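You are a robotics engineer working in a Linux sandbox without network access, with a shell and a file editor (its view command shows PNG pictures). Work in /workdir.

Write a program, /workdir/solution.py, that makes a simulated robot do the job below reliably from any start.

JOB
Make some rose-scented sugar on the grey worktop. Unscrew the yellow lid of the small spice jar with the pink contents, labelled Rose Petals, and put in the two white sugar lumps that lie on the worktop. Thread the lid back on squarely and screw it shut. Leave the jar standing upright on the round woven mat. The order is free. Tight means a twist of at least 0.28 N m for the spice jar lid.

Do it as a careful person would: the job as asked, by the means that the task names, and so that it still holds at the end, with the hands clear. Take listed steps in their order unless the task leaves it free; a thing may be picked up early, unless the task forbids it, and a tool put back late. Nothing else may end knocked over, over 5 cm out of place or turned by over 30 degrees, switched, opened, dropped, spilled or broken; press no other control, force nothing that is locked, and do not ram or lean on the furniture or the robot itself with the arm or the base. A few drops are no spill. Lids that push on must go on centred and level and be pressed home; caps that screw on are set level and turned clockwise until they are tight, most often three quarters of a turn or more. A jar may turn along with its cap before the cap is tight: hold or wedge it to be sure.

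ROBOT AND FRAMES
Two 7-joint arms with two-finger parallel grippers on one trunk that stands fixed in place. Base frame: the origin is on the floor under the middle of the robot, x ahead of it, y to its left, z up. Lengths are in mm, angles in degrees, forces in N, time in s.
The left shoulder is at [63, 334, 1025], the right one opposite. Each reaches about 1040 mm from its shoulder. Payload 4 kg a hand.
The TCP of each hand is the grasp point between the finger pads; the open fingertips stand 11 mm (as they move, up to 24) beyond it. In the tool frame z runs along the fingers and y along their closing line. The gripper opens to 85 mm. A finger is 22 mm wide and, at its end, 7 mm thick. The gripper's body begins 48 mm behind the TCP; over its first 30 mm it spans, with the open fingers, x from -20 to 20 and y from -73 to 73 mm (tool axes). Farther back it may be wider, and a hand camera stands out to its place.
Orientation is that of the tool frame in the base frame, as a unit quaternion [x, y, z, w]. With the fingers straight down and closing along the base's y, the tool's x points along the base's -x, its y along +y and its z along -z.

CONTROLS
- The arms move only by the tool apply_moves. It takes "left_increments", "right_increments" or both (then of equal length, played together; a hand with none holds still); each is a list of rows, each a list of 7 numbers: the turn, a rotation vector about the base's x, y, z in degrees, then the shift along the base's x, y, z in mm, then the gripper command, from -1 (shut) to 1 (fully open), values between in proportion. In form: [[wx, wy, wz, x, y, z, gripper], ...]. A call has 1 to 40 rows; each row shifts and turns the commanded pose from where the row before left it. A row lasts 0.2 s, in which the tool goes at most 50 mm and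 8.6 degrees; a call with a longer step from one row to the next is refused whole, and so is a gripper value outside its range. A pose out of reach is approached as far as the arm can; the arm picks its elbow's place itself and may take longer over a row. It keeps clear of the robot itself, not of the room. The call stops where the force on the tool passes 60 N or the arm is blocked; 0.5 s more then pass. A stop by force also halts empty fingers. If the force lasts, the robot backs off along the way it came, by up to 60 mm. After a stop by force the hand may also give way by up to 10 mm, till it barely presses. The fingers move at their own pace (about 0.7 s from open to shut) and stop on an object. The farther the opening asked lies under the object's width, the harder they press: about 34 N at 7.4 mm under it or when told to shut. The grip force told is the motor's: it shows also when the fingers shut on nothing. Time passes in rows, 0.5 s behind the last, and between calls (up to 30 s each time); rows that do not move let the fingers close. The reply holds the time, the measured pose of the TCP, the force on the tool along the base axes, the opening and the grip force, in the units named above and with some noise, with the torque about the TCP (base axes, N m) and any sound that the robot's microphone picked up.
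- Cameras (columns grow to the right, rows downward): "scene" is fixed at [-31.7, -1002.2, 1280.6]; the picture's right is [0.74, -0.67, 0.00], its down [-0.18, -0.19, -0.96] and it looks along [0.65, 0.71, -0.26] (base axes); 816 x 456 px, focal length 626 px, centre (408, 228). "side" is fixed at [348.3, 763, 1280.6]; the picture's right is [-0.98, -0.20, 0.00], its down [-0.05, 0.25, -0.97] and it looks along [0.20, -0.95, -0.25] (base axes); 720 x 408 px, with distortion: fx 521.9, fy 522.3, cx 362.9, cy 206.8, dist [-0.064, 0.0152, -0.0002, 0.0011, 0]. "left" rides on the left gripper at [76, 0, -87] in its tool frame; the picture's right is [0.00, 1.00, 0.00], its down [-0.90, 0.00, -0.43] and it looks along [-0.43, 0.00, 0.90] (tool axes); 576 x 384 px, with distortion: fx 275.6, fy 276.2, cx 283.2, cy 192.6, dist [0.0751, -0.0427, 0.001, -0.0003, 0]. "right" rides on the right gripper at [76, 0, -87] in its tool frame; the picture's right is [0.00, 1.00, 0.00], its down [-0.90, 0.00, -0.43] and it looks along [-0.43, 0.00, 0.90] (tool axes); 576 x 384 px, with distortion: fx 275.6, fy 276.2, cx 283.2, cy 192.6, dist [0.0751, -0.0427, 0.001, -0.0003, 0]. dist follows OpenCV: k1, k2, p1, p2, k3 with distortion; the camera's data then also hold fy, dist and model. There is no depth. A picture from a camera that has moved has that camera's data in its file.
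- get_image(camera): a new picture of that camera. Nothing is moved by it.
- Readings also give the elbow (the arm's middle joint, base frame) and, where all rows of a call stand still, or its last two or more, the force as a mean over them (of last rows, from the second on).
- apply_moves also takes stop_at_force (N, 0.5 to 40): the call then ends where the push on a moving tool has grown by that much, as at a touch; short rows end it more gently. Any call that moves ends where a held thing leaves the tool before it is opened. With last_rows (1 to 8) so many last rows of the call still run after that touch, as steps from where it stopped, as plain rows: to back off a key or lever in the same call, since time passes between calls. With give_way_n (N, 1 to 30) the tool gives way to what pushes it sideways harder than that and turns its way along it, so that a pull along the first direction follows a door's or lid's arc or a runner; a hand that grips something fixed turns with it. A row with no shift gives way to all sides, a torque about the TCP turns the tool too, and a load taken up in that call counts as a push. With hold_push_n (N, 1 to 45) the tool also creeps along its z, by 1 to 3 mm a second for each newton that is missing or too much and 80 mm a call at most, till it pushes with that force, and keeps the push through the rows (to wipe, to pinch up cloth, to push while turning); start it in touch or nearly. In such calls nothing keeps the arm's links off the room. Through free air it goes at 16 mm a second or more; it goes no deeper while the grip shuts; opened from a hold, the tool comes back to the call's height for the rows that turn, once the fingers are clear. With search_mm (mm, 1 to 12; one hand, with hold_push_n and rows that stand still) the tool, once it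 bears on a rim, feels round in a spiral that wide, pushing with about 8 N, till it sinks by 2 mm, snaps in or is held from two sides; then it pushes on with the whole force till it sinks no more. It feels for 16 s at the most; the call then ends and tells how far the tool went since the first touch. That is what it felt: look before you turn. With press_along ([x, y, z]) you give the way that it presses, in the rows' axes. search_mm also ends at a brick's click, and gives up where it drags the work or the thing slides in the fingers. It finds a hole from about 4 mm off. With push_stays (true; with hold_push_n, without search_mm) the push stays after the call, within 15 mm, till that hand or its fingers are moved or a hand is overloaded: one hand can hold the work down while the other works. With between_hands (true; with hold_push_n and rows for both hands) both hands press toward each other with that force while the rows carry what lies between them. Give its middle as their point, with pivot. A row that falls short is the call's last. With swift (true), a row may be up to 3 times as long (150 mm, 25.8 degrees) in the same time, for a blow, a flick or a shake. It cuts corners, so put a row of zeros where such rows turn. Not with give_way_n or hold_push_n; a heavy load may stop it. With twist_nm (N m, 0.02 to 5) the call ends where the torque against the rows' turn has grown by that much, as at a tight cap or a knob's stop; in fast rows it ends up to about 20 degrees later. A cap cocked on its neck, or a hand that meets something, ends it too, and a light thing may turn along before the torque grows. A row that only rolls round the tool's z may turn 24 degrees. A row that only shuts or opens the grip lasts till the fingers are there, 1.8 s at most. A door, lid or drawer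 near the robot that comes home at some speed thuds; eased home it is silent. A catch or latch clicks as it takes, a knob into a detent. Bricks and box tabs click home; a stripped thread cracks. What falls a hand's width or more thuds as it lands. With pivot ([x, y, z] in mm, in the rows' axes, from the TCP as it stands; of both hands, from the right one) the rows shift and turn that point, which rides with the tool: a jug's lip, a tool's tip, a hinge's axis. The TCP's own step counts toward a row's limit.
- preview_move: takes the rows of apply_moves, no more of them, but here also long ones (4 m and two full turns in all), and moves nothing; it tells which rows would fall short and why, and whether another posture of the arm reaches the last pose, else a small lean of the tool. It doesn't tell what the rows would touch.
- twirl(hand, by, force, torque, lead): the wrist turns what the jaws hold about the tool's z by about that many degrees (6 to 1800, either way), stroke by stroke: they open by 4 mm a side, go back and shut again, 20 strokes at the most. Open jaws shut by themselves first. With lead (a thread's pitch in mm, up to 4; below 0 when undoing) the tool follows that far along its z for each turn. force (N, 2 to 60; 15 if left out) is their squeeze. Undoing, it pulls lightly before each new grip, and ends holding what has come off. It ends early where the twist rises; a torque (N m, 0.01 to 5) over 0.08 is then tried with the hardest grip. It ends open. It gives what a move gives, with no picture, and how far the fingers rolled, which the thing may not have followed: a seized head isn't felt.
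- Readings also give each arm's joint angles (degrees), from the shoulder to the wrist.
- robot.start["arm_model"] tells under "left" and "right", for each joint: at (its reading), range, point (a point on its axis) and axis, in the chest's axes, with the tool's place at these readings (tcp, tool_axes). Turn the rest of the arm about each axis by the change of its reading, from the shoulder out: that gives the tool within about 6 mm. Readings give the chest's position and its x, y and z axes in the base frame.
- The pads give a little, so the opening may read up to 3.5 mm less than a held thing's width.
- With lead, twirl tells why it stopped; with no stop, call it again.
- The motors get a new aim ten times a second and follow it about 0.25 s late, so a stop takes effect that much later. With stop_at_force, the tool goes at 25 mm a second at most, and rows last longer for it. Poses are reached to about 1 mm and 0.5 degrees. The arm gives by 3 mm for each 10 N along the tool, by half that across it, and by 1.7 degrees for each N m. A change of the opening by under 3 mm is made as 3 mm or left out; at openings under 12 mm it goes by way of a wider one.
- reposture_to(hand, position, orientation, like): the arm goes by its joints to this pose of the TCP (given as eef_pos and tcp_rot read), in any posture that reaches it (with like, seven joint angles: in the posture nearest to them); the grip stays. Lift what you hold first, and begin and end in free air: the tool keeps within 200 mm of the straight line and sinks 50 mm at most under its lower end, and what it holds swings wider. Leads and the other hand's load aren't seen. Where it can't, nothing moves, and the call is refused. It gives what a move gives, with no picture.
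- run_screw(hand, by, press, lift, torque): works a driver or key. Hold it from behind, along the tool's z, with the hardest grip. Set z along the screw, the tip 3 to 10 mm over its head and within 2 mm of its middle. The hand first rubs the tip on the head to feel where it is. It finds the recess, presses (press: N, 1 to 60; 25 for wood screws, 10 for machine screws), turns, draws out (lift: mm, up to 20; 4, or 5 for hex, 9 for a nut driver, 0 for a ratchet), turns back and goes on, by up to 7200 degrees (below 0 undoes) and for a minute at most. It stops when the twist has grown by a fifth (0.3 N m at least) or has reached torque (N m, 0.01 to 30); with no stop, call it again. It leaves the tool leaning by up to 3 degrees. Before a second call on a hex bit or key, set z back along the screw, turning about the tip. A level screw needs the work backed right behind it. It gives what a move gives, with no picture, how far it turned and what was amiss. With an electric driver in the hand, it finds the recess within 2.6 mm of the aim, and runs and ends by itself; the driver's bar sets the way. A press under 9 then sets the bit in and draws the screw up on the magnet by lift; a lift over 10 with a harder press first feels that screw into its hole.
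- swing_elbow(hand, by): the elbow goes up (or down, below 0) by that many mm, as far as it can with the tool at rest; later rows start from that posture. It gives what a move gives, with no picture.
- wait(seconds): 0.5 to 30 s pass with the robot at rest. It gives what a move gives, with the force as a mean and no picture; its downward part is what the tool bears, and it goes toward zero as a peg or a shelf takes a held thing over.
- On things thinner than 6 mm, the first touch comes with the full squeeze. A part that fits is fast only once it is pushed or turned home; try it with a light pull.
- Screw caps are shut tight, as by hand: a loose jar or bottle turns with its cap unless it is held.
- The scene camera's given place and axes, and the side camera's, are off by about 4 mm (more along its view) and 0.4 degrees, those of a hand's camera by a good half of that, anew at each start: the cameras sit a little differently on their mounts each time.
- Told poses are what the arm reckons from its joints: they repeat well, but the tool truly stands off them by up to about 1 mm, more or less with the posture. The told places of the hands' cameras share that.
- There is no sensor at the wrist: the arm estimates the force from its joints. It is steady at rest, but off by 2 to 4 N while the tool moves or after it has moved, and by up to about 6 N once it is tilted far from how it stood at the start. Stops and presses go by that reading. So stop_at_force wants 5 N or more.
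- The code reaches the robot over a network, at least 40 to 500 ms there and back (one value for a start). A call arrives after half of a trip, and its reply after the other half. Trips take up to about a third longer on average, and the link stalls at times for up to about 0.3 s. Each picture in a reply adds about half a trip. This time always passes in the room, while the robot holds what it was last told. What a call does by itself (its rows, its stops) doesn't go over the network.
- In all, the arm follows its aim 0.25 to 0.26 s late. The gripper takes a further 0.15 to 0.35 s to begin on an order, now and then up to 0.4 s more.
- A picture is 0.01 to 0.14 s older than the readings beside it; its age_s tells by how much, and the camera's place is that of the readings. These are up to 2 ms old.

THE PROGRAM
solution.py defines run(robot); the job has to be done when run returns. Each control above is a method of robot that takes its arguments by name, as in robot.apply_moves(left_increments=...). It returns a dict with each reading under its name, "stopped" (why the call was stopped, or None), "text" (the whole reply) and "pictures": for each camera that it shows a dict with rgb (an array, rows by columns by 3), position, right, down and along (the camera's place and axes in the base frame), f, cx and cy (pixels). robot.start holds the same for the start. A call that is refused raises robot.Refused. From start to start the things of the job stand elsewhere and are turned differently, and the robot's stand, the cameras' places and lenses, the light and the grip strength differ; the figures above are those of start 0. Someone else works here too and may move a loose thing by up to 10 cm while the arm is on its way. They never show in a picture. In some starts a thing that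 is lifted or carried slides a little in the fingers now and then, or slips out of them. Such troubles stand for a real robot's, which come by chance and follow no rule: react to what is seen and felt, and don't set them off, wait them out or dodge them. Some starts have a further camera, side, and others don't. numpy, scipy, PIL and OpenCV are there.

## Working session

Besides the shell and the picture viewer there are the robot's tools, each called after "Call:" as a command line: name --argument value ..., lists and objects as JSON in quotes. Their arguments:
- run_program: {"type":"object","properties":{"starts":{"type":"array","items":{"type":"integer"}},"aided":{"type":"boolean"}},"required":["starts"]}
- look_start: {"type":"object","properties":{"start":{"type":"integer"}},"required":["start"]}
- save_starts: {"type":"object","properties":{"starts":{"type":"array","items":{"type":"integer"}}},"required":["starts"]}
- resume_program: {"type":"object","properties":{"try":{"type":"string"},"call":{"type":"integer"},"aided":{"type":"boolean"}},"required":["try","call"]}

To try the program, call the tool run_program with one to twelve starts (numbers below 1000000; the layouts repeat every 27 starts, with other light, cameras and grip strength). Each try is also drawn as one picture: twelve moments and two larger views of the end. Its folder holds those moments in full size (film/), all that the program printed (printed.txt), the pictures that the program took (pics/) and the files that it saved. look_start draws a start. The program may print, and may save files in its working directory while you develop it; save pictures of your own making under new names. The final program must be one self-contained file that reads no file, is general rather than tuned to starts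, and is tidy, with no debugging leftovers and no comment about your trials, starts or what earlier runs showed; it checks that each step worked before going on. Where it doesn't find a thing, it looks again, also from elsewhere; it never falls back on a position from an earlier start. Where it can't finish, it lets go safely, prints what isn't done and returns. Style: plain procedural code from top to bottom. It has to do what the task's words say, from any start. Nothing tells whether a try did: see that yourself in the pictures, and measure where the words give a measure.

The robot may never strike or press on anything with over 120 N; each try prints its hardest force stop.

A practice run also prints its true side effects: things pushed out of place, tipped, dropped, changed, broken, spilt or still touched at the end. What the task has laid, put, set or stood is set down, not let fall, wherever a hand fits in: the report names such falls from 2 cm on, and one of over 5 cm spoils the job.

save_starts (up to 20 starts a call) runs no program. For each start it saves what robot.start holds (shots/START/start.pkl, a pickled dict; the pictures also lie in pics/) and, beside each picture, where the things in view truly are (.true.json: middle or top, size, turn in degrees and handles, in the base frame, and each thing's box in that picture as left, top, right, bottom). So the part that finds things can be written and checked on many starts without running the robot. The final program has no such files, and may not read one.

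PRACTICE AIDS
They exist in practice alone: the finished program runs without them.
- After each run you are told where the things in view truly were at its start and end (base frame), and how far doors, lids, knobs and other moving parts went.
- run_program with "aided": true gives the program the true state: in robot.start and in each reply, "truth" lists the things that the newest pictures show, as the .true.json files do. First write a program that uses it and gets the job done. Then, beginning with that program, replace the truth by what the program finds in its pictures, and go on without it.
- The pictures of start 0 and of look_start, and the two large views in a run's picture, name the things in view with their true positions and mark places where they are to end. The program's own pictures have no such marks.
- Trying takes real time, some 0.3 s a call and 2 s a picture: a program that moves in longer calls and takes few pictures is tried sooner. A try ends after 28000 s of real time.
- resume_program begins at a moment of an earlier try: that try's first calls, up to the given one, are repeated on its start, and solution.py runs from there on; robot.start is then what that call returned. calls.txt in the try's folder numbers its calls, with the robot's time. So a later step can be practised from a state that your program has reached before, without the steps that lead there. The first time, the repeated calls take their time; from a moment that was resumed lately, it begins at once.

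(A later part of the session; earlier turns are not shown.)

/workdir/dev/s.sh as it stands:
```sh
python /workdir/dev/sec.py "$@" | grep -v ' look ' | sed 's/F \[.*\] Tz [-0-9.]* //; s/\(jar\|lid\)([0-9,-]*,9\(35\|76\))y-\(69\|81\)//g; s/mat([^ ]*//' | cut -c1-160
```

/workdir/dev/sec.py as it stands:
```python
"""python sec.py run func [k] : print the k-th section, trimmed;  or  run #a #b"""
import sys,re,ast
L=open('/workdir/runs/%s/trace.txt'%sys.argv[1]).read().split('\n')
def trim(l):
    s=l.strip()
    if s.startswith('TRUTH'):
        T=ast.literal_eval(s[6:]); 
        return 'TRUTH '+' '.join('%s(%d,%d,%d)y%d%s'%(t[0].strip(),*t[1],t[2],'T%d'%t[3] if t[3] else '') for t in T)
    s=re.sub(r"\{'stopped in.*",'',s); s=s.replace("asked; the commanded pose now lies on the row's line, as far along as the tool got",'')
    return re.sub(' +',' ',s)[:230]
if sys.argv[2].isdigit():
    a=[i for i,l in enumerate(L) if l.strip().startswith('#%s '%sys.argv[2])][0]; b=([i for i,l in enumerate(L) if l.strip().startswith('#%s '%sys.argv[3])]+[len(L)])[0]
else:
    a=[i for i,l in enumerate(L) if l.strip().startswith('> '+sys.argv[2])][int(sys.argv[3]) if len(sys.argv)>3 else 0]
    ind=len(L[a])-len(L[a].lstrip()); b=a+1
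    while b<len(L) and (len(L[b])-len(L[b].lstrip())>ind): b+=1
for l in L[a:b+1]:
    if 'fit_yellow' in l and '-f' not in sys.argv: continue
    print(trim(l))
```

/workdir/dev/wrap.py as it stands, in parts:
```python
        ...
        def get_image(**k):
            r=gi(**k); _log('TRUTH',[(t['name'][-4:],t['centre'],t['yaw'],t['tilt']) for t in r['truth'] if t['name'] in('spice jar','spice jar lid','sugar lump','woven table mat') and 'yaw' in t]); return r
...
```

Call:
run_program --starts '[248250,789817,226895,236697,5848,12113,373320,383986,296183,297291,514615,557708]' --aided false

```text
start 248250: the program ran to its end; ended at 385 s after 156 calls; force stops 0; side effects: none; picture: runs/023_start248250/film.png
truly, at the start (base frame, mm): spice jar middle [798.0, -350.0, 935.0], turned 130.0 degrees; woven table mat middle [674.0, 113.0, 894.0], turned 174.0 degrees; sugar lump middle [573.0, -383.0, 897.0], turned 110.0 degrees; sugar lump middle [494.0, 6.0, 897.0], turned -20.0 degrees; dishwasher start button middle [417.0, -190.0, 766.0], slid to -0.0 (shut 0.0, open 2.0); dishwasher program dial middle [408.0, 90.0, 772.0], turned to 0.0 degrees (shut 0.0, open 240.0)
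truly, at the end (base frame, mm): spice jar middle [641.0, 125.0, 943.0], turned 173.0 degrees; woven table mat middle [675.0, 116.0, 894.0], turned 174.0 degrees; sugar lump middle [640.0, 125.0, 909.0], turned 129.0 degrees; sugar lump middle [635.0, 132.0, 924.0], turned 67.0 degrees; spice jar lid middle [890.0, -501.0, 976.0], turned -81.0 degrees; spice jar lid middle [880.0, -351.0, 976.0], turned -69.0 degrees; spice jar middle [890.0, -501.0, 935.0], turned -81.0 degrees; coffee grinder speed dial middle [839.0, -740.0, 986.0], turned to 0.0 degrees (shut 0.0, open 120.0); spice jar lid middle [641.0, 125.0, 984.0], turned 76.0 degrees; spice jar middle [880.0, -351.0, 935.0], turned -69.0 degrees; cutlery drawer middle [628.0, -443.0, 708.0], slid to 0.0 (shut 0.0, open 368.0); coffee grinder middle [910.0, -740.0, 1045.0], turned -90.0 degrees
truly, parts that move: dishwasher start button slides from 0 (shut) to 2 (open) mm: -0 at the start, -0 to -0 on the way, -0 at the end; dishwasher program dial turns from 0 (shut) to 240 (open) degrees: 0 at the start, 0 to 0 on the way, 0 at the end; extractor switch turns from -8 (shut) to 8 (open) degrees: -8 at the start, -8 to -8 on the way, -8 at the end; dishwasher power button slides from 0 (shut) to 2 (open) mm: -0 at the start, -0 to -0 on the way, -0 at the end; cutlery drawer slides from 0 (shut) to 368 (open) mm: 0 at the start, 0 to 0 on the way, 0 at the end; coffee grinder speed dial turns from 0 (shut) to 120 (open) degrees: 0 at the start, 0 to 0 on the way, 0 at the end; serving tool drawer slides from 0 (shut) to 368 (open) mm: 0 at the start, 0 to 0 on the way, 0 at the end
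The job is done.

start 789817: the program ran to its end; ended at 315 s after 150 calls; force stops 0; side effects: none; picture: runs/023_start789817/film.png
truly, at the start (base frame, mm): spice jar middle [1003.0, -291.0, 935.0], turned -164.0 degrees; woven table mat middle [529.0, -149.0, 894.0], turned -1.0 degrees; sugar lump middle [613.0, -401.0, 897.0], turned -120.0 degrees; sugar lump middle [537.0, 31.0, 897.0], turned 124.0 degrees
truly, at the end (base frame, mm): spice jar middle [532.0, -148.0, 943.0], turned -151.0 degrees; woven table mat middle [530.0, -150.0, 894.0], turned -1.0 degrees; sugar lump middle [531.0, -148.0, 909.0], turned -70.0 degrees; sugar lump middle [524.0, -144.0, 924.0], turned 99.0 degrees; hanging mug middle [887.0, 509.0, 1317.0], turned -90.0 degrees; spice jar lid middle [532.0, -148.0, 984.0], turned 109.0 degrees; spice jar lid middle [890.0, -441.0, 976.0], turned -81.0 degrees; coffee grinder speed dial middle [839.0, -740.0, 986.0], turned to 0.0 degrees (shut 0.0, open 120.0); hanging mug middle [887.0, 649.0, 1317.0], turned -90.0 degrees; spice jar middle [890.0, -441.0, 935.0], turned -81.0 degrees; spice jar lid middle [880.0, -291.0, 976.0], turned -69.0 degrees; cutlery drawer middle [628.0, -443.0, 708.0], slid to 0.0 (shut 0.0, open 368.0); coffee grinder middle [910.0, -740.0, 1045.0], turned -90.0 degrees
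truly, parts that move: extractor switch turns from -8 (shut) to 8 (open) degrees: -8 at the start, -8 to -8 on the way, -8 at the end; dishwasher program dial turns from 0 (shut) to 240 (open) degrees: 0 at the start, 0 to 0 on the way, 0 at the end; dishwasher start button slides from 0 (shut) to 2 (open) mm: -0 at the start, -0 to -0 on the way, -0 at the end; cutlery drawer slides from 0 (shut) to 368 (open) mm: 0 at the start, 0 to 0 on the way, 0 at the end; coffee grinder speed dial turns from 0 (shut) to 120 (open) degrees: 0 at the start, 0 to 0 on the way, 0 at the end; serving tool drawer slides from 0 (shut) to 368 (open) mm: 0 at the start, 0 to 0 on the way, 0 at the end
The job is done.

start 226895: the program ran to its end; ended at 334 s after 162 calls; force stops 0; side effects: none; picture: runs/023_start226895/film.png
truly, at the start (base frame, mm): spice jar middle [749.0, -203.0, 935.0], turned 121.0 degrees; woven table mat middle [574.0, -58.0, 894.0], turned -82.0 degrees; sugar lump middle [497.0, -239.0, 897.0], turned -146.0 degrees; sugar lump middle [687.0, 263.0, 897.0], turned -179.0 degrees; spice jar lid middle [749.0, -203.0, 976.0], turned 121.0 degrees; dishwasher start button middle [467.0, -140.0, 766.0], slid to -0.0 (shut 0.0, open 2.0)
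truly, at the end (base frame, mm): spice jar middle [562.0, -61.0, 943.0], turned 136.0 degrees; woven table mat middle [575.0, -59.0, 894.0], turned -82.0 degrees; sugar lump middle [561.0, -62.0, 909.0], turned -147.0 degrees; sugar lump middle [560.0, -68.0, 924.0], turned 139.0 degrees; coffee grinder speed dial middle [889.0, -690.0, 986.0], turned to 0.0 degrees (shut 0.0, open 120.0)
truly, parts that move: dishwasher start button slides from 0 (shut) to 2 (open) mm: -0 at the start, -0 to -0 on the way, -0 at the end; dishwasher program dial turns from 0 (shut) to 240 (open) degrees: 0 at the start, 0 to 0 on the way, 0 at the end; dishwasher power button slides from 0 (shut) to 2 (open) mm: -0 at the start, -0 to -0 on the way, -0 at the end; coffee grinder speed dial turns from 0 (shut) to 120 (open) degrees: 0 at the start, 0 to 0 on the way, 0 at the end; extractor switch turns from -8 (shut) to 8 (open) degrees: -8 at the start, -8 to -8 on the way, -8 at the end; cutlery drawer slides from 0 (shut) to 368 (open) mm: 0 at the start, 0 to 0 on the way, 0 at the end
The job is done.

start 236697: the program ran to its end; ended at 323 s after 155 calls; force stops 0; side effects: none; picture: runs/023_start236697/film.png
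truly, at the start (base frame, mm): spice jar middle [761.0, -677.0, 935.0], turned -43.0 degrees; woven table mat middle [656.0, -118.0, 894.0], turned -63.0 degrees; sugar lump middle [441.0, -400.0, 897.0], turned 22.0 degrees; sugar lump middle [476.0, -197.0, 897.0], turned 41.0 degrees; dishwasher start button middle [417.0, -190.0, 766.0], slid to -0.0 (shut 0.0, open 2.0); dishwasher program dial middle [408.0, 90.0, 772.0], turned to 0.0 degrees (shut 0.0, open 240.0); spice jar lid middle [761.0, -677.0, 976.0], turned -43.0 degrees
truly, at the end (base frame, mm): spice jar middle [625.0, -122.0, 943.0], turned 6.0 degrees; woven table mat middle [658.0, -119.0, 894.0], turned -63.0 degrees; sugar lump middle [622.0, -112.0, 924.0], turned 21.0 degrees; sugar lump middle [624.0, -121.0, 909.0], turned 27.0 degrees; spice jar lid middle [880.0, -482.0, 976.0], turned -69.0 degrees; spice jar middle [880.0, -482.0, 935.0], turned -69.0 degrees; spice jar lid middle [890.0, -632.0, 976.0], turned -81.0 degrees; coffee grinder speed dial middle [839.0, -740.0, 986.0], turned to 0.0 degrees (shut 0.0, open 120.0); spice jar lid middle [625.0, -122.0, 984.0], turned -87.0 degrees; spice jar middle [890.0, -632.0, 935.0], turned -81.0 degrees; cutlery drawer middle [628.0, -443.0, 708.0], slid to 0.0 (shut 0.0, open 368.0); coffee grinder middle [910.0, -740.0, 1045.0], turned -90.0 degrees
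truly, parts that move: dishwasher start button slides from 0 (shut) to 2 (open) mm: -0 at the start, -0 to -0 on the way, -0 at the end; dishwasher program dial turns from 0 (shut) to 240 (open) degrees: 0 at the start, 0 to 0 on the way, 0 at the end; extractor switch turns from -8 (shut) to 8 (open) degrees: -8 at the start, -8 to -8 on the way, -8 at the end; dishwasher power button slides from 0 (shut) to 2 (open) mm: -0 at the start, -0 to -0 on the way, -0 at the end; coffee grinder speed dial turns from 0 (shut) to 120 (open) degrees: 0 at the start, 0 to 0 on the way, 0 at the end; air fryer temperature dial turns from 0 (shut) to 270 (open) degrees: 0 at the start, 0 to 0 on the way, 0 at the end; air fryer basket slides from 0 (shut) to 195 (open) mm: 0 at the start, 0 to 0 on the way, 0 at the end; air fryer timer dial turns from 0 (shut) to 270 (open) degrees: 0 at the start, 0 to 0 on the way, 0 at the end
The job is done.

start 5848: the program ran to its end; ended at 326 s after 151 calls; force stops 0; side effects: none; picture: runs/023_start5848/film.png
truly, at the start (base frame, mm): spice jar middle [767.0, -533.0, 935.0], turned -113.0 degrees; woven table mat middle [692.0, -190.0, 894.0], turned 80.0 degrees; sugar lump middle [699.0, -544.0, 897.0], turned 119.0 degrees; sugar lump middle [654.0, 157.0, 897.0], turned 65.0 degrees; dishwasher program dial middle [458.0, 90.0, 772.0], turned to 0.0 degrees (shut 0.0, open 240.0); dishwasher power button middle [467.0, 150.0, 766.0], slid to -0.0 (shut 0.0, open 2.0)
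truly, at the end (base frame, mm): spice jar middle [658.0, -199.0, 943.0], turned -87.0 degrees; woven table mat middle [693.0, -191.0, 894.0], turned 80.0 degrees; sugar lump middle [654.0, -204.0, 924.0], turned -171.0 degrees; sugar lump middle [658.0, -199.0, 909.0], turned 11.0 degrees; spice jar lid middle [658.0, -199.0, 984.0], turned -177.0 degrees; hanging mug middle [937.0, 509.0, 1317.0], turned -90.0 degrees; coffee grinder speed dial middle [889.0, -740.0, 986.0], turned to 0.0 degrees (shut 0.0, open 120.0)
truly, parts that move: dishwasher program dial turns from 0 (shut) to 240 (open) degrees: 0 at the start, 0 to 0 on the way, 0 at the end; dishwasher power button slides from 0 (shut) to 2 (open) mm: -0 at the start, -0 to -0 on the way, -0 at the end; dishwasher start button slides from 0 (shut) to 2 (open) mm: -0 at the start, -0 to -0 on the way, -0 at the end; coffee grinder speed dial turns from 0 (shut) to 120 (open) degrees: 0 at the start, 0 to 0 on the way, 0 at the end; cutlery drawer slides from 0 (shut) to 368 (open) mm: 0 at the start, 0 to 0 on the way, 0 at the end; extractor switch turns from -8 (shut) to 8 (open) degrees: -8 at the start, -8 to -8 on the way, -8 at the end; air fryer temperature dial turns from 0 (shut) to 270 (open) degrees: 0 at the start, 0 to 0 on the way, 0 at the end
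The job is done.

start 12113: the program ran to its end; ended at 327 s after 148 calls; force stops 0; side effects: none; picture: runs/023_start12113/film.png
truly, at the start (base frame, mm): spice jar middle [771.0, -734.0, 935.0], turned 0.0 degrees; woven table mat middle [531.0, -108.0, 894.0], turned 121.0 degrees; sugar lump middle [570.0, -408.0, 897.0], turned 165.0 degrees; sugar lump middle [485.0, 136.0, 897.0], turned 13.0 degrees; dishwasher program dial middle [408.0, 90.0, 772.0], turned to 0.0 degrees (shut 0.0, open 240.0); dishwasher start button middle [417.0, -190.0, 766.0], slid to -0.0 (shut 0.0, open 2.0)
truly, at the end (base frame, mm): spice jar middle [532.0, -108.0, 943.0], turned 62.0 degrees; woven table mat middle [532.0, -109.0, 894.0], turned 121.0 degrees; sugar lump middle [532.0, -108.0, 924.0], turned -152.0 degrees; sugar lump middle [532.0, -108.0, 909.0], turned 25.0 degrees; spice jar lid middle [798.0, -430.0, 976.0], turned -69.0 degrees; spice jar lid middle [808.0, -580.0, 976.0], turned -81.0 degrees; spice jar middle [798.0, -430.0, 935.0], turned -69.0 degrees; spice jar middle [808.0, -580.0, 935.0], turned -81.0 degrees; hanging mug middle [887.0, 509.0, 1317.0], turned -90.0 degrees; coffee grinder speed dial middle [839.0, -740.0, 986.0], turned to 0.0 degrees (shut 0.0, open 120.0); hanging mug middle [887.0, 649.0, 1317.0], turned -90.0 degrees; spice jar lid middle [532.0, -108.0, 984.0], turned -36.0 degrees; cutlery drawer middle [628.0, -443.0, 708.0], slid to 0.0 (shut 0.0, open 368.0)
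truly, parts that move: dishwasher program dial turns from 0 (shut) to 240 (open) degrees: 0 at the start, 0 to 0 on the way, 0 at the end; dishwasher start button slides from 0 (shut) to 2 (open) mm: -0 at the start, -0 to -0 on the way, -0 at the end; extractor switch turns from -8 (shut) to 8 (open) degrees: -8 at the start, -8 to -8 on the way, -8 at the end; dishwasher power button slides from 0 (shut) to 2 (open) mm: -0 at the start, -0 to -0 on the way, -0 at the end; coffee grinder speed dial turns from 0 (shut) to 120 (open) degrees: 0 at the start, 0 to 0 on the way, 0 at the end; air fryer temperature dial turns from 0 (shut) to 270 (open) degrees: 0 at the start, 0 to 0 on the way, 0 at the end; air fryer basket slides from 0 (shut) to 195 (open) mm: 0 at the start, 0 to 0 on the way, 0 at the end; air fryer timer dial turns from 0 (shut) to 270 (open) degrees: 0 at the start, 0 to 0 on the way, 0 at the end
The job is done.

start 373320: the program ran to its end; ended at 410 s after 176 calls; force stops 0; side effects: none; picture: runs/023_start373320/film.png
truly, at the start (base frame, mm): spice jar middle [704.0, -437.0, 935.0], turned -132.0 degrees; woven table mat middle [711.0, 28.0, 894.0], turned 0.0 degrees; sugar lump middle [721.0, -177.0, 897.0], turned -91.0 degrees; sugar lump middle [502.0, 143.0, 897.0], turned 165.0 degrees; dishwasher program dial middle [408.0, 90.0, 772.0], turned to 0.0 degrees (shut 0.0, open 240.0); dishwasher power button middle [417.0, 150.0, 766.0], slid to -0.0 (shut 0.0, open 2.0)
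truly, at the end (base frame, mm): spice jar middle [714.0, 28.0, 943.0], turned -93.0 degrees; woven table mat middle [711.0, 28.0, 894.0], turned 0.0 degrees; sugar lump middle [712.0, 26.0, 909.0], turned -58.0 degrees; sugar lump middle [706.0, 24.0, 924.0], turned 147.0 degrees; hanging mug middle [887.0, 509.0, 1317.0], turned -90.0 degrees; coffee grinder speed dial middle [839.0, -740.0, 986.0], turned to 0.0 degrees (shut 0.0, open 120.0); spice jar lid middle [927.0, -430.0, 976.0], turned -69.0 degrees; spice jar lid middle [937.0, -580.0, 976.0], turned -81.0 degrees; cutlery drawer middle [628.0, -443.0, 708.0], slid to 0.0 (shut 0.0, open 368.0); spice jar middle [927.0, -430.0, 935.0], turned -69.0 degrees; coffee grinder middle [910.0, -740.0, 1045.0], turned -90.0 degrees
truly, parts that move: dishwasher program dial turns from 0 (shut) to 240 (open) degrees: 0 at the start, 0 to 0 on the way, 0 at the end; dishwasher power button slides from 0 (shut) to 2 (open) mm: -0 at the start, -0 to -0 on the way, -0 at the end; extractor switch turns from -8 (shut) to 8 (open) degrees: -8 at the start, -8 to -8 on the way, -8 at the end; coffee grinder speed dial turns from 0 (shut) to 120 (open) degrees: 0 at the start, 0 to 0 on the way, 0 at the end; cutlery drawer slides from 0 (shut) to 368 (open) mm: 0 at the start, 0 to 0 on the way, 0 at the end
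The job is done.

start 383986: the program ran to its end; ended at 330 s after 149 calls; force stops 0; side effects: none; picture: runs/023_start383986/film.png
truly, at the start (base frame, mm): spice jar middle [750.0, -411.0, 935.0], turned 4.0 degrees; woven table mat middle [616.0, -148.0, 894.0], turned 24.0 degrees; sugar lump middle [441.0, -209.0, 897.0], turned 29.0 degrees; sugar lump middle [591.0, 289.0, 897.0], turned 102.0 degrees; dishwasher program dial middle [408.0, 40.0, 772.0], turned to 0.0 degrees (shut 0.0, open 240.0); dishwasher power button middle [417.0, 100.0, 766.0], slid to -0.0 (shut 0.0, open 2.0)
truly, at the end (base frame, mm): spice jar middle [601.0, -152.0, 943.0], turned 33.0 degrees; woven table mat middle [617.0, -149.0, 894.0], turned 24.0 degrees; sugar lump middle [599.0, -152.0, 924.0], turned 23.0 degrees; sugar lump middle [600.0, -152.0, 909.0], turned 48.0 degrees; spice jar lid middle [890.0, -480.0, 976.0], turned -81.0 degrees; hanging mug middle [887.0, 459.0, 1317.0], turned -90.0 degrees; spice jar lid middle [601.0, -152.0, 984.0], turned -62.0 degrees; hanging mug middle [887.0, 599.0, 1317.0], turned -90.0 degrees; spice jar middle [890.0, -480.0, 935.0], turned -81.0 degrees; spice jar lid middle [880.0, -330.0, 976.0], turned -69.0 degrees; spice jar middle [880.0, -330.0, 935.0], turned -69.0 degrees; coffee grinder speed dial middle [839.0, -790.0, 986.0], turned to 0.0 degrees (shut 0.0, open 120.0); cutlery drawer middle [628.0, -493.0, 708.0], slid to 0.0 (shut 0.0, open 368.0)
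truly, parts that move: dishwasher program dial turns from 0 (shut) to 240 (open) degrees: 0 at the start, 0 to 0 on the way, 0 at the end; dishwasher power button slides from 0 (shut) to 2 (open) mm: -0 at the start, -0 to -0 on the way, -0 at the end; extractor switch turns from -8 (shut) to 8 (open) degrees: -8 at the start, -8 to -8 on the way, -8 at the end; cutlery drawer slides from 0 (shut) to 368 (open) mm: 0 at the start, 0 to 0 on the way, 0 at the end; coffee grinder speed dial turns from 0 (shut) to 120 (open) degrees: 0 at the start, 0 to 0 on the way, 0 at the end
The job is done.

start 296183: the program ran to its end; ended at 310 s after 149 calls; force stops 0; side effects: none; picture: runs/023_start296183/film.png
truly, at the start (base frame, mm): spice jar middle [676.0, -617.0, 935.0], turned 57.0 degrees; woven table mat middle [674.0, -78.0, 894.0], turned -91.0 degrees; sugar lump middle [605.0, -473.0, 897.0], turned 24.0 degrees; sugar lump middle [536.0, 159.0, 897.0], turned -165.0 degrees; dishwasher program dial middle [458.0, 90.0, 772.0], turned to 0.0 degrees (shut 0.0, open 240.0); spice jar lid middle [676.0, -617.0, 976.0], turned 57.0 degrees; dishwasher start button middle [467.0, -190.0, 766.0], slid to -0.0 (shut 0.0, open 2.0); dishwasher power button middle [467.0, 150.0, 766.0], slid to -0.0 (shut 0.0, open 2.0)
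truly, at the end (base frame, mm): spice jar middle [633.0, -97.0, 943.0], turned 99.0 degrees; woven table mat middle [675.0, -79.0, 894.0], turned -91.0 degrees; sugar lump middle [636.0, -99.0, 909.0], turned 20.0 degrees; sugar lump middle [628.0, -98.0, 924.0], turned -163.0 degrees; spice jar lid middle [855.0, -430.0, 976.0], turned -69.0 degrees; spice jar lid middle [865.0, -580.0, 976.0], turned -81.0 degrees; spice jar middle [855.0, -430.0, 935.0], turned -69.0 degrees; spice jar middle [865.0, -580.0, 935.0], turned -81.0 degrees; spice jar lid middle [633.0, -97.0, 984.0], turned 10.0 degrees; coffee grinder speed dial middle [889.0, -740.0, 986.0], turned to 0.0 degrees (shut 0.0, open 120.0)
truly, parts that move: dishwasher program dial turns from 0 (shut) to 240 (open) degrees: 0 at the start, 0 to 0 on the way, 0 at the end; dishwasher start button slides from 0 (shut) to 2 (open) mm: -0 at the start, -0 to -0 on the way, -0 at the end; dishwasher power button slides from 0 (shut) to 2 (open) mm: -0 at the start, -0 to -0 on the way, -0 at the end; coffee grinder speed dial turns from 0 (shut) to 120 (open) degrees: 0 at the start, 0 to 0 on the way, 0 at the end; air fryer temperature dial turns from 0 (shut) to 270 (open) degrees: 0 at the start, 0 to 0 on the way, 0 at the end; cutlery drawer slides from 0 (shut) to 368 (open) mm: 0 at the start, 0 to 0 on the way, 0 at the end; air fryer basket slides from 0 (shut) to 195 (open) mm: 0 at the start, 0 to 0 on the way, 0 at the end; serving tool drawer slides from 0 (shut) to 368 (open) mm: 0 at the start, 0 to 0 on the way, 0 at the end
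The job is done.

start 297291: the program ran to its end; ended at 315 s after 150 calls; force stops 0; side effects: none; picture: runs/023_start297291/film.png
truly, at the start (base frame, mm): spice jar middle [886.0, -340.0, 935.0], turned -29.0 degrees; woven table mat middle [640.0, -11.0, 894.0], turned -56.0 degrees; sugar lump middle [731.0, -212.0, 897.0], turned -57.0 degrees; sugar lump middle [789.0, 312.0, 897.0], turned -110.0 degrees; dishwasher program dial middle [508.0, 190.0, 772.0], turned to 0.0 degrees (shut 0.0, open 240.0)
truly, at the end (base frame, mm): spice jar middle [607.0, -37.0, 943.0], turned -2.0 degrees; woven table mat middle [641.0, -13.0, 894.0], turned -56.0 degrees; sugar lump middle [606.0, -36.0, 909.0], turned -69.0 degrees; sugar lump middle [610.0, -31.0, 924.0], turned -125.0 degrees; coffee grinder speed dial middle [939.0, -640.0, 986.0], turned to 0.0 degrees (shut 0.0, open 120.0)
truly, parts that move: dishwasher program dial turns from 0 (shut) to 240 (open) degrees: 0 at the start, 0 to 0 on the way, 0 at the end; dishwasher power button slides from 0 (shut) to 2 (open) mm: -0 at the start, -0 to -0 on the way, -0 at the end; extractor switch turns from -8 (shut) to 8 (open) degrees: -8 at the start, -8 to -8 on the way, -8 at the end; coffee grinder speed dial turns from 0 (shut) to 120 (open) degrees: 0 at the start, 0 to 0 on the way, 0 at the end; cutlery drawer slides from 0 (shut) to 368 (open) mm: 0 at the start, 0 to 0 on the way, 0 at the end; dishwasher start button slides from 0 (shut) to 2 (open) mm: -0 at the start, -0 to -0 on the way, -0 at the end
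The job is done.

start 514615: the program ran to its end; ended at 340 s after 149 calls; force stops 0; side effects: none; picture: runs/023_start514615/film.png
truly, at the start (base frame, mm): spice jar middle [956.0, -413.0, 935.0], turned -5.0 degrees; woven table mat middle [690.0, -221.0, 894.0], turned -90.0 degrees; sugar lump middle [531.0, -437.0, 897.0], turned -92.0 degrees; sugar lump middle [750.0, -7.0, 897.0], turned 67.0 degrees; dishwasher program dial middle [408.0, 90.0, 772.0], turned to 0.0 degrees (shut 0.0, open 240.0); dishwasher start button middle [417.0, -190.0, 766.0], slid to -0.0 (shut 0.0, open 2.0); dishwasher power button middle [417.0, 150.0, 766.0], slid to -0.0 (shut 0.0, open 2.0)
truly, at the end (base frame, mm): spice jar middle [660.0, -230.0, 943.0], turned 2.0 degrees; woven table mat middle [691.0, -222.0, 894.0], turned -90.0 degrees; sugar lump middle [660.0, -229.0, 909.0], turned -88.0 degrees; sugar lump middle [660.0, -230.0, 924.0], turned 2.0 degrees; spice jar lid middle [660.0, -230.0, 984.0], turned -89.0 degrees; spice jar lid middle [880.0, -471.0, 976.0], turned -69.0 degrees; hanging mug middle [887.0, 509.0, 1317.0], turned -90.0 degrees; spice jar middle [880.0, -471.0, 935.0], turned -69.0 degrees; spice jar lid middle [890.0, -621.0, 976.0], turned -81.0 degrees; coffee grinder speed dial middle [839.0, -740.0, 986.0], turned to 0.0 degrees (shut 0.0, open 120.0); hanging mug middle [887.0, 649.0, 1317.0], turned -90.0 degrees; spice jar middle [890.0, -621.0, 935.0], turned -81.0 degrees; cutlery drawer middle [628.0, -443.0, 708.0], slid to 0.0 (shut 0.0, open 368.0); coffee grinder middle [910.0, -740.0, 1045.0], turned -90.0 degrees
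truly, parts that move: dishwasher program dial turns from 0 (shut) to 240 (open) degrees: 0 at the start, 0 to 0 on the way, 0 at the end; dishwasher start button slides from 0 (shut) to 2 (open) mm: -0 at the start, -0 to -0 on the way, -0 at the end; dishwasher power button slides from 0 (shut) to 2 (open) mm: -0 at the start, -0 to -0 on the way, -0 at the end; extractor switch turns from -8 (shut) to 8 (open) degrees: -8 at the start, -8 to -8 on the way, -8 at the end; coffee grinder speed dial turns from 0 (shut) to 120 (open) degrees: 0 at the start, 0 to 0 on the way, 0 at the end; cutlery drawer slides from 0 (shut) to 368 (open) mm: 0 at the start, 0 to 0 on the way, 0 at the end
The job is done.

start 557708: the program ran to its end; ended at 55 s after 27 calls; force stops 0; side effects: spice tipped; picture: runs/023_start557708/film.png
truly, at the start (base frame, mm): spice jar middle [958.0, -261.0, 935.0], turned 116.0 degrees; woven table mat middle [644.0, 117.0, 894.0], turned 151.0 degrees; sugar lump middle [759.0, -142.0, 897.0], turned 153.0 degrees; sugar lump middle [455.0, -130.0, 897.0], turned 102.0 degrees; dishwasher program dial middle [408.0, 90.0, 772.0], turned to 0.0 degrees (shut 0.0, open 240.0); dishwasher power button middle [417.0, 150.0, 766.0], slid to -0.0 (shut 0.0, open 2.0); dishwasher start button middle [417.0, -190.0, 766.0], slid to -0.0 (shut 0.0, open 2.0)
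truly, at the end (base frame, mm): spice jar middle [982.0, -200.0, 915.0], turned 124.0 degrees; woven table mat middle [644.0, 117.0, 894.0], turned 151.0 degrees; sugar lump middle [759.0, -142.0, 897.0], turned 153.0 degrees; sugar lump middle [455.0, -130.0, 897.0], turned 102.0 degrees; spice jar lid middle [890.0, -449.0, 976.0], turned -81.0 degrees; coffee grinder speed dial middle [839.0, -740.0, 986.0], turned to 0.0 degrees (shut 0.0, open 120.0); spice jar middle [890.0, -449.0, 935.0], turned -81.0 degrees; spice jar lid middle [880.0, -299.0, 976.0], turned -69.0 degrees; cutlery drawer middle [628.0, -443.0, 708.0], slid to 0.0 (shut 0.0, open 368.0)
truly, parts that move: dishwasher program dial turns from 0 (shut) to 240 (open) degrees: 0 at the start, 0 to 0 on the way, 0 at the end; dishwasher power button slides from 0 (shut) to 2 (open) mm: -0 at the start, -0 to -0 on the way, -0 at the end; dishwasher start button slides from 0 (shut) to 2 (open) mm: -0 at the start, -0 to -0 on the way, -0 at the end; extractor switch turns from -8 (shut) to 8 (open) degrees: -8 at the start, -8 to -8 on the way, -8 at the end; coffee grinder speed dial turns from 0 (shut) to 120 (open) degrees: 0 at the start, 0 to 0 on the way, 0 at the end; cutlery drawer slides from 0 (shut) to 368 (open) mm: 0 at the start, 0 to 0 on the way, 0 at the end
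Stopped: the jar has rolled out of reach.
Not done: open the jar; put both lumps in; screw the lid tight; leave the jar on the mat.
```

```bash
cd /workdir/runs/023_start557708; ls . pics film; cut -c1-330 calls.txt | sed -n 12,40p
```

```text
.:
calls.txt
film
film.png
pics
printed.txt
solution.py

film:
00_0s.png
01_9s.png
02_17s.png
03_17s.png
04_23s.png
05_30s.png
06_35s.png
07_40s.png
08_46s.png
09_46s.png
10_51s.png
11_55s.png

pics:
000_left.json
000_left.png
000_right.json
000_right.png
000_scene.json
000_scene.png
000_side.json
000_side.png
006_left.json
006_left.png
008_right.json
008_right.png
011_left.json
011_left.png
013_right.json
013_right.png
017_right.json
017_right.png
020_right.json
020_right.png
029_right.json
029_right.png
030_right.json
030_right.png
032_right.json
032_right.png
12 33.0 s apply_moves
13 33.1 s get_image
14 35.1 s apply_moves
15 35.3 s get_image
16 38.3 s apply_moves
17 40.2 s apply_moves
18 42.4 s apply_moves
19 44.5 s apply_moves
20 45.6 s apply_moves
21 47.2 s apply_moves
22 47.4 s get_image
23 47.8 s get_image
24 49.8 s apply_moves
25 50.0 s get_image
26 51.4 s apply_moves
27 54.7 s apply_moves
```

View /workdir/runs/023_start557708/film.png

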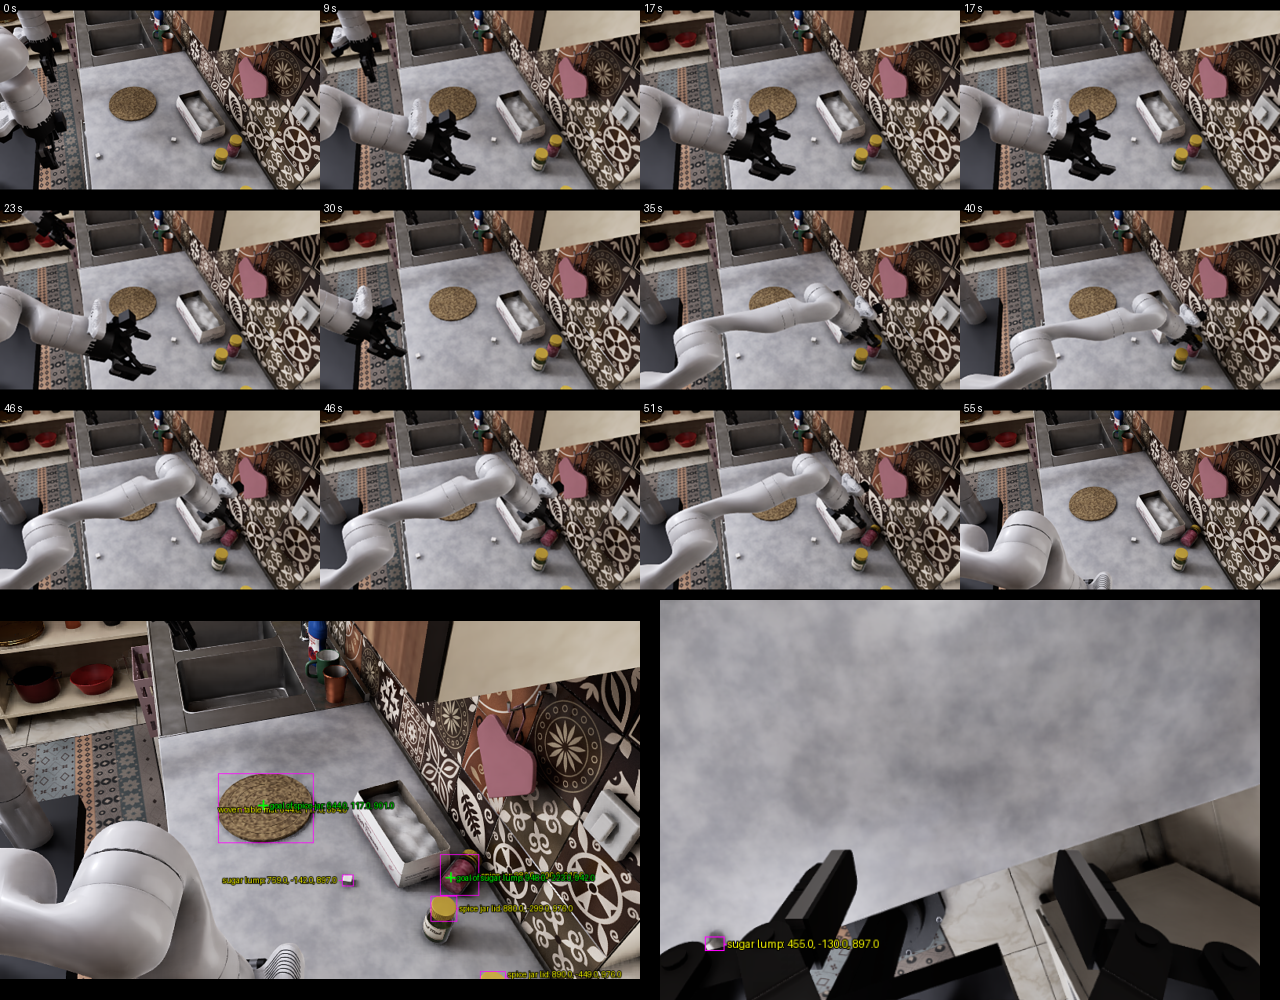

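```bash
cd /workdir/dev
cat build.sh; sh build.sh; cat mkinj.py; sed -n 1,200p inject.py | cut -c1-170
```

```text
cat /workdir/dev/main.py /workdir/dev/wrap.py > /workdir/solution.py
"""python mkinj.py start:scenario ... -> solution.py = main + own test faults + wrapper (development only)"""
import sys; from util import *
T={}
for a in sys.argv[1:]:
    s,sc=a.split(':'); m=[t for t in truth(int(s)%27) if t['name']=='woven table mat'][0]['centre']; j=[t for t in truth(int(s)%27) if t['name']=='spice jar'][0]['centre']; T[(*m[:2],*j[:2])]=sc.split(',')
open('/workdir/solution.py','w').write(open('main.py').read()+'\n\n_TESTS=%r\n'%T+open('inject.py').read()+open('wrap.py').read())
# ======== own test faults (development only)
_TODO=[]; _o={n:globals()[n] for n in('bring_jar','carry_jar','lay_lid_aside','drop_lump','shut_jar','seat_lid','grip_lid')}
def _want(name):
    for t in _TODO[0]:
        if t.split('/')[0]==name:
            _TODO[0].remove(t); _log('INJECT',t); return [float(x) for x in t.split('/')[1:]] or [0]
def bring_jar(g):
    if not _TODO: _TODO.append(_TESTS[min(_TESTS,key=lambda k:np.linalg.norm(np.array(k)-[*SCENE['mat'][:2],*SCENE['jar'][:2]]))])
    w=_want('movemat')
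    if w: SCENE['mat']=SCENE['mat']+[w[0],w[1],0]
    return _o['bring_jar'](g)
def carry_jar(hand,start,goal,grip_at):
    w=_want('jardrop')
    if w:
        way=jar_way(start,goal); _log('WAY',way); move(hand,within_reach(hand,grip_at(way[0])),speed=150); move(hand,within_reach(hand,grip_at(way[0]+w[0]*(way[1]-way[0])
    w=_want('tip')
    if not w: return _o['carry_jar'](hand,start,goal,grip_at)
    p=grounded(start+w[0]*(goal-start)); _o['carry_jar'](hand,start,p,grip_at); lower(hand,26); set_fingers(hand,70)
    lift(hand,1030); d=heading(w[1]); t=grip_at(p)[4]; y=bearing(hand,p)
    move(hand,within_reach(hand,aim(p-45*d+115*UP,24,y,t)),opening=0); move(hand,aim(p-45*d+84*UP,24,y,t)); move(hand,aim(p+22*d+84*UP,24,y,t),speed=100)
    return False
def lay_lid_aside(hand,tilt=0):
    w=_want('liddrop')
    if w:
        spot=spare_spot(hand,SCENE['lumps']); p=SCENE['jar']+w[0]*(spot-SCENE['jar']); move(hand,raised(lump_grip(p,bearing(hand,p),w[1]),130)); set_fingers(hand,60); set
    return _o['lay_lid_aside'](hand,tilt)
def drop_lump(hand,tilt):
    w=_want('lumpdrop')
    if w:
        lift(hand); p=pose_of(hand); q=over_mouth(hand,tilt,45); move(hand,p+w[0]*(q-p)); set_fingers(hand,30); set_fingers(hand,0)
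    return _o['drop_lump'](hand,tilt)
def shut_jar():
    if _want('flip'): grip_lid(choose_twister(),'lid'); turn_lid_over(choose_twister()); SCENE['lid fell']=True
    return _o['shut_jar']()
def seat_lid(hand):
    w=_want('lidtilt')
    if w:
        p=pose_of(hand); c=p[:3]-17*UP; set_fingers(hand,54); move(hand,aim(c+1.5*UP+w[1]*heading(p[3]),17,p[3],w[0])); set_fingers(hand,0)
    w=_want('seatdrop')
    if w:
        lift(hand); p=pose_of(hand); q=raised(lid_grip(hand,SCENE['jar']),121); move(hand,p+w[0]*(q-p)); set_fingers(hand,60); set_fingers(hand,0)
    return _o['seat_lid'](hand)
_o.update(hold_jar=hold_jar,pick_lump=pick_lump)
def _shove_jar(w):
    old=SCENE['jar']; goal=old+[w[0],w[1],0]; _o['bring_jar'](lambda p:apart(p,goal))
    for h in SHOULDERS: lift(h); rest(h)
    SCENE['jar']=old
def hold_jar(hand):
    w=_want('movejar' if SCENE['jar kind']=='open jar' else 'moveshut')
    if w: _shove_jar(w)
    w=SCENE['jar kind']=='open jar' and _want('movelid')
    if w:
        h=OTHER[hand]; old=SCENE['lid']; _o['grip_lid'](h,'lid'); p=grounded(old+[w[0],w[1],0]); lift(h); move(h,within_reach(h,raised(lid_grip(h,p),60))); lower(h,60); l
    return _o['hold_jar'](hand)
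def pick_lump(place):
    w=_want('movejarlump')
    if w: _shove_jar(w)
    w=_want('movelump')
    if w: place=place+[w[0],w[1],0]
    return _o['pick_lump'](place)
```

Call:
run_program --starts '[557708]' --aided true

```text
start 557708: the program ran to its end; ended at 347 s after 153 calls; force stops 0; side effects: none; picture: runs/024_start557708/film.png
truly, at the start (base frame, mm): spice jar middle [958.0, -261.0, 935.0], turned 116.0 degrees; woven table mat middle [644.0, 117.0, 894.0], turned 151.0 degrees; sugar lump middle [759.0, -142.0, 897.0], turned 153.0 degrees; sugar lump middle [455.0, -130.0, 897.0], turned 102.0 degrees; dishwasher program dial middle [408.0, 90.0, 772.0], turned to 0.0 degrees (shut 0.0, open 240.0); dishwasher power button middle [417.0, 150.0, 766.0], slid to -0.0 (shut 0.0, open 2.0); dishwasher start button middle [417.0, -190.0, 766.0], slid to -0.0 (shut 0.0, open 2.0)
truly, at the end (base frame, mm): spice jar middle [608.0, 129.0, 943.0], turned 145.0 degrees; woven table mat middle [645.0, 119.0, 894.0], turned 151.0 degrees; sugar lump middle [608.0, 130.0, 909.0], turned 125.0 degrees; sugar lump middle [607.0, 131.0, 924.0], turned 154.0 degrees; spice jar lid middle [890.0, -449.0, 976.0], turned -81.0 degrees; coffee grinder speed dial middle [839.0, -740.0, 986.0], turned to 0.0 degrees (shut 0.0, open 120.0); spice jar lid middle [608.0, 129.0, 984.0], turned 58.0 degrees; spice jar middle [890.0, -449.0, 935.0], turned -81.0 degrees; spice jar lid middle [880.0, -299.0, 976.0], turned -69.0 degrees; cutlery drawer middle [628.0, -443.0, 708.0], slid to 0.0 (shut 0.0, open 368.0); coffee grinder middle [910.0, -740.0, 1045.0], turned -90.0 degrees
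truly, parts that move: dishwasher program dial turns from 0 (shut) to 240 (open) degrees: 0 at the start, 0 to 0 on the way, 0 at the end; dishwasher power button slides from 0 (shut) to 2 (open) mm: -0 at the start, -0 to -0 on the way, -0 at the end; dishwasher start button slides from 0 (shut) to 2 (open) mm: -0 at the start, -0 to -0 on the way, -0 at the end; extractor switch turns from -8 (shut) to 8 (open) degrees: -8 at the start, -8 to -8 on the way, -8 at the end; cutlery drawer slides from 0 (shut) to 368 (open) mm: 0 at the start, 0 to 0 on the way, 0 at the end; coffee grinder speed dial turns from 0 (shut) to 120 (open) degrees: 0 at the start, 0 to 0 on the way, 0 at the end
The job is done.
t=347
```

```bash
cd /workdir/dev; sh s.sh 024_start557708 bring_jar 0 | head -30; python - <<'EOF'
from PIL import Image
d='/workdir/runs/023_start557708/pics/'
ims=[Image.open(d+n+'_right.png') for n in ('017','020','029','032')]
W,H=ims[0].size
m=Image.new('RGB',(2*W,2*H))
for i,im in enumerate(ims): m.paste(im,((i%2)*W,(i//2)*H))
m.save('/workdir/dev/f557708.png')
EOF
cat > /workdir/solution.py <<'EOF'
def run(robot):
    s = robot.start
    print([l for l in s["text"].splitlines() if not l.startswith("left") and not l.startswith("chest")][:14], s["stopped"])
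    r = robot.get_image(camera="right")
    print([t for t in r.get("truth", []) if t["name"] == "spice jar"][:1])
EOF
```

```text
> bring_jar (work_cost) t=25
> home_in (right, shut jar, <lambda>) t=25
#11 apply l 29.0 [ 538.3 504.5 1139.7] y19.9 t14.8 w85.3/0 q [-20 16 0 72 0 77 1]
#12 apply r 32.3 [ 872.5 -266.7 1109.6] y4.5 t37.9 w85.3/0 q [ 0 49 -16 32 15 62 -4]
TRUTH jar(958,-261,935)y116  lump(759,-142,897)y153 lump(455,-130,897)y102  lid(958,-261,976)y116   
< find_yellow (cam13, shut jar, [ 958.9 -260.7 890. ]) = [ 956.8 -260.8 890. ]
< home_in = [ 956.8 -260.8 890. ]
> home_in (right, shut jar, <lambda>, 64) t=32
#14 apply r 34.4 [ 921.2 -264.2 1030.4] y4.4 t41.1 w64.5/0 q [ 0 56 -14 34 16 49 -6]
TRUTH jar(958,-261,935)y116  lump(759,-142,897)y153 lump(455,-130,897)y102 lid(958,-261,976)y116    
< find_yellow (cam15, shut jar, [ 956.8 -260.8 890. ]) = [ 957.5 -261.4 890. ]
< home_in = [ 957.5 -261.4 890. ]
#16 apply r 37.6 [ 947.4 -262. 988.9] y4.4 t41.1 w64.5/0 q [ 1 63 -14 28 15 49 -4]
#17 apply r 38.7 [ 948.1 -262.6 988.6] y4.4 t41.3 w64.5/0 q [ 1 63 -14 27 15 50 -4]
#18 apply r 40.9 [ 948. -262.6 988.5] y4.3 t41.3 w42.1/36 q [ 1 63 -14 27 15 49 -4]
> carry_jar (right, [ 957.5 -261.4 890. ], [610. 128. 898.], f) t=41
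< low_way ([ 957.5 -261.4 890. ], [610. 128. 898.]) = None
< low_way ([ 786. -240. 890.], [610. 128. 898.]) = ([610. 128. 898.])
#19 apply r 43.2 [ 905.5 -265.1 1106. ] y4.4 t41.0 w42.1/36 q [ 1 54 -14 25 14 61 -4]
#20 apply r 45.5 [ 776.1 -241.4 1107.2] y7.0 t40.7 w42.1/37 q [ -3 31 -18 68 16 41 -10]
#21 apply r 47.5 [ 776. -240.8 1013.9] y7.3 t40.8 w42.1/36 q [ -2 34 -15 80 18 26 -13]
#22 apply r 51.8 [ 603.3 121.1 1022.3] y39.4 t41.4 w42.1/37 q [ 28 32 -19 83 25 26 -19]
< carry_jar = True
TRUTH jar(611,128,969)y151  lump(759,-142,897)y153 lump(455,-130,897)y102 lid(611,128,1010)y151
< find_mat ((cam23)) = [650. 120. 890.]
#24 apply r 54.4 [603.4 121.5 996.7] y39.5 t41.4 w42.1/37 q [ 29 34 -17 86 26 22 -21] STOP row 2 (right hand): TOUCH 
#25 apply r 56.1 [603.5 121.5 996.7] y39.5 t41.4 w64.0/0 q [ 29 34 -17 86 26 22 -21]
#26 apply r 57.8 [ 590.4 110.3 1040.8] y39.4 t41.5 w64.0/0 q [ 27 29 -20 85 24 27 -18]
> home_in (left, shut jar, <lambda>) t=58
#27 apply r 61.9 [ 538. -503.9 1139.6] y-19.9 t15.1 w84.8/0 q [-21 16 -1 73 1 76 0]
```

View /workdir/dev/f557708.png

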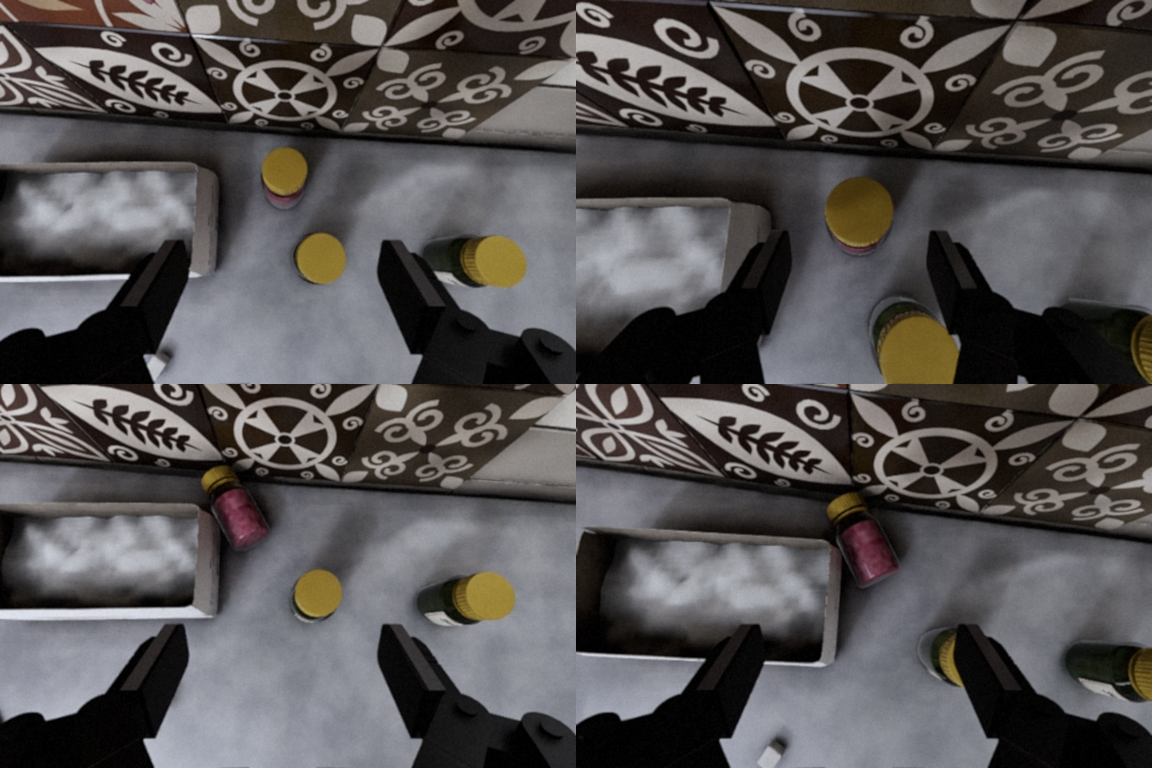

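Call:
resume_program --try "023_start557708" --call 18 --aided true

```text
start 557708: the program ran to its end; ended at 43 s after 1 calls; force stops 0; side effects: spice tipped; picture: runs/025_start557708/film.png
truly, at the start (base frame, mm): spice jar middle [958.0, -261.0, 935.0], turned 116.0 degrees; woven table mat middle [644.0, 117.0, 894.0], turned 151.0 degrees; sugar lump middle [759.0, -142.0, 897.0], turned 153.0 degrees; sugar lump middle [455.0, -130.0, 897.0], turned 102.0 degrees; dishwasher program dial middle [408.0, 90.0, 772.0], turned to 0.0 degrees (shut 0.0, open 240.0); dishwasher power button middle [417.0, 150.0, 766.0], slid to -0.0 (shut 0.0, open 2.0); dishwasher start button middle [417.0, -190.0, 766.0], slid to -0.0 (shut 0.0, open 2.0)
truly, at the end (base frame, mm): spice jar middle [982.0, -200.0, 915.0], turned 124.0 degrees; woven table mat middle [644.0, 117.0, 894.0], turned 151.0 degrees; sugar lump middle [759.0, -142.0, 897.0], turned 153.0 degrees; sugar lump middle [455.0, -130.0, 897.0], turned 102.0 degrees; spice jar lid middle [880.0, -299.0, 976.0], turned -69.0 degrees; heart-shaped trivet middle [1000.0, -190.0, 1209.0], turned -90.0 degrees; spice jar middle [880.0, -299.0, 935.0], turned -69.0 degrees; extractor switch middle [1019.0, -385.0, 1235.0], turned to -8.0 degrees (shut -8.0, open 8.0); spice jar lid middle [890.0, -449.0, 976.0], turned -81.0 degrees; spice jar lid middle [1016.0, -178.0, 915.0], turned 124.0 degrees; spice jar middle [890.0, -449.0, 935.0], turned -81.0 degrees; tissue box middle [900.0, -69.0, 926.0], turned -85.0 degrees
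truly, parts that move: dishwasher program dial turns from 0 (shut) to 240 (open) degrees: 0 at the start, 0 to 0 on the way, 0 at the end; dishwasher power button slides from 0 (shut) to 2 (open) mm: -0 at the start, -0 to -0 on the way, -0 at the end; dishwasher start button slides from 0 (shut) to 2 (open) mm: -0 at the start, -0 to -0 on the way, -0 at the end; extractor switch turns from -8 (shut) to 8 (open) degrees: -8 at the start, -8 to -8 on the way, -8 at the end
['time: 42.4', 'right_eef_pos: [905.6, -265.2, 1107.6]', 'right_tcp_rot: [0.936, 0.038, 0.351, -0.012]', 'right_force: [1.8, -0.5, -0.4]', 'right_wrist_torque: [-0.18, 0.09, -0.14]', 'right_width: 26.7', 'right_gripper_force: 1.7', 'right_joint angles: [1.2, 54.1, -15.7, 24.4, 15.5, 61.2, -3.5]', 'right_elbow: [400.1, -328.9, 1273.1]', "right joints allow a turn about the tool's z of: [180.0, -180.0]", 'heard: thud', 'stopped in row 8 (right hand): the held thing left the tool; the commanded pose is now the measured one'] stopped in row 8 (right hand): the held thing left the tool; the commanded pose is now the measured one
[{'name': 'spice jar', 'centre': [982.0, -200.0, 915.0], 'size': [50.0, 50.0, 90.0], 'yaw': 124.0, 'tilt': 90, 'foot_top_z': [880.0, 950.0]}]
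```

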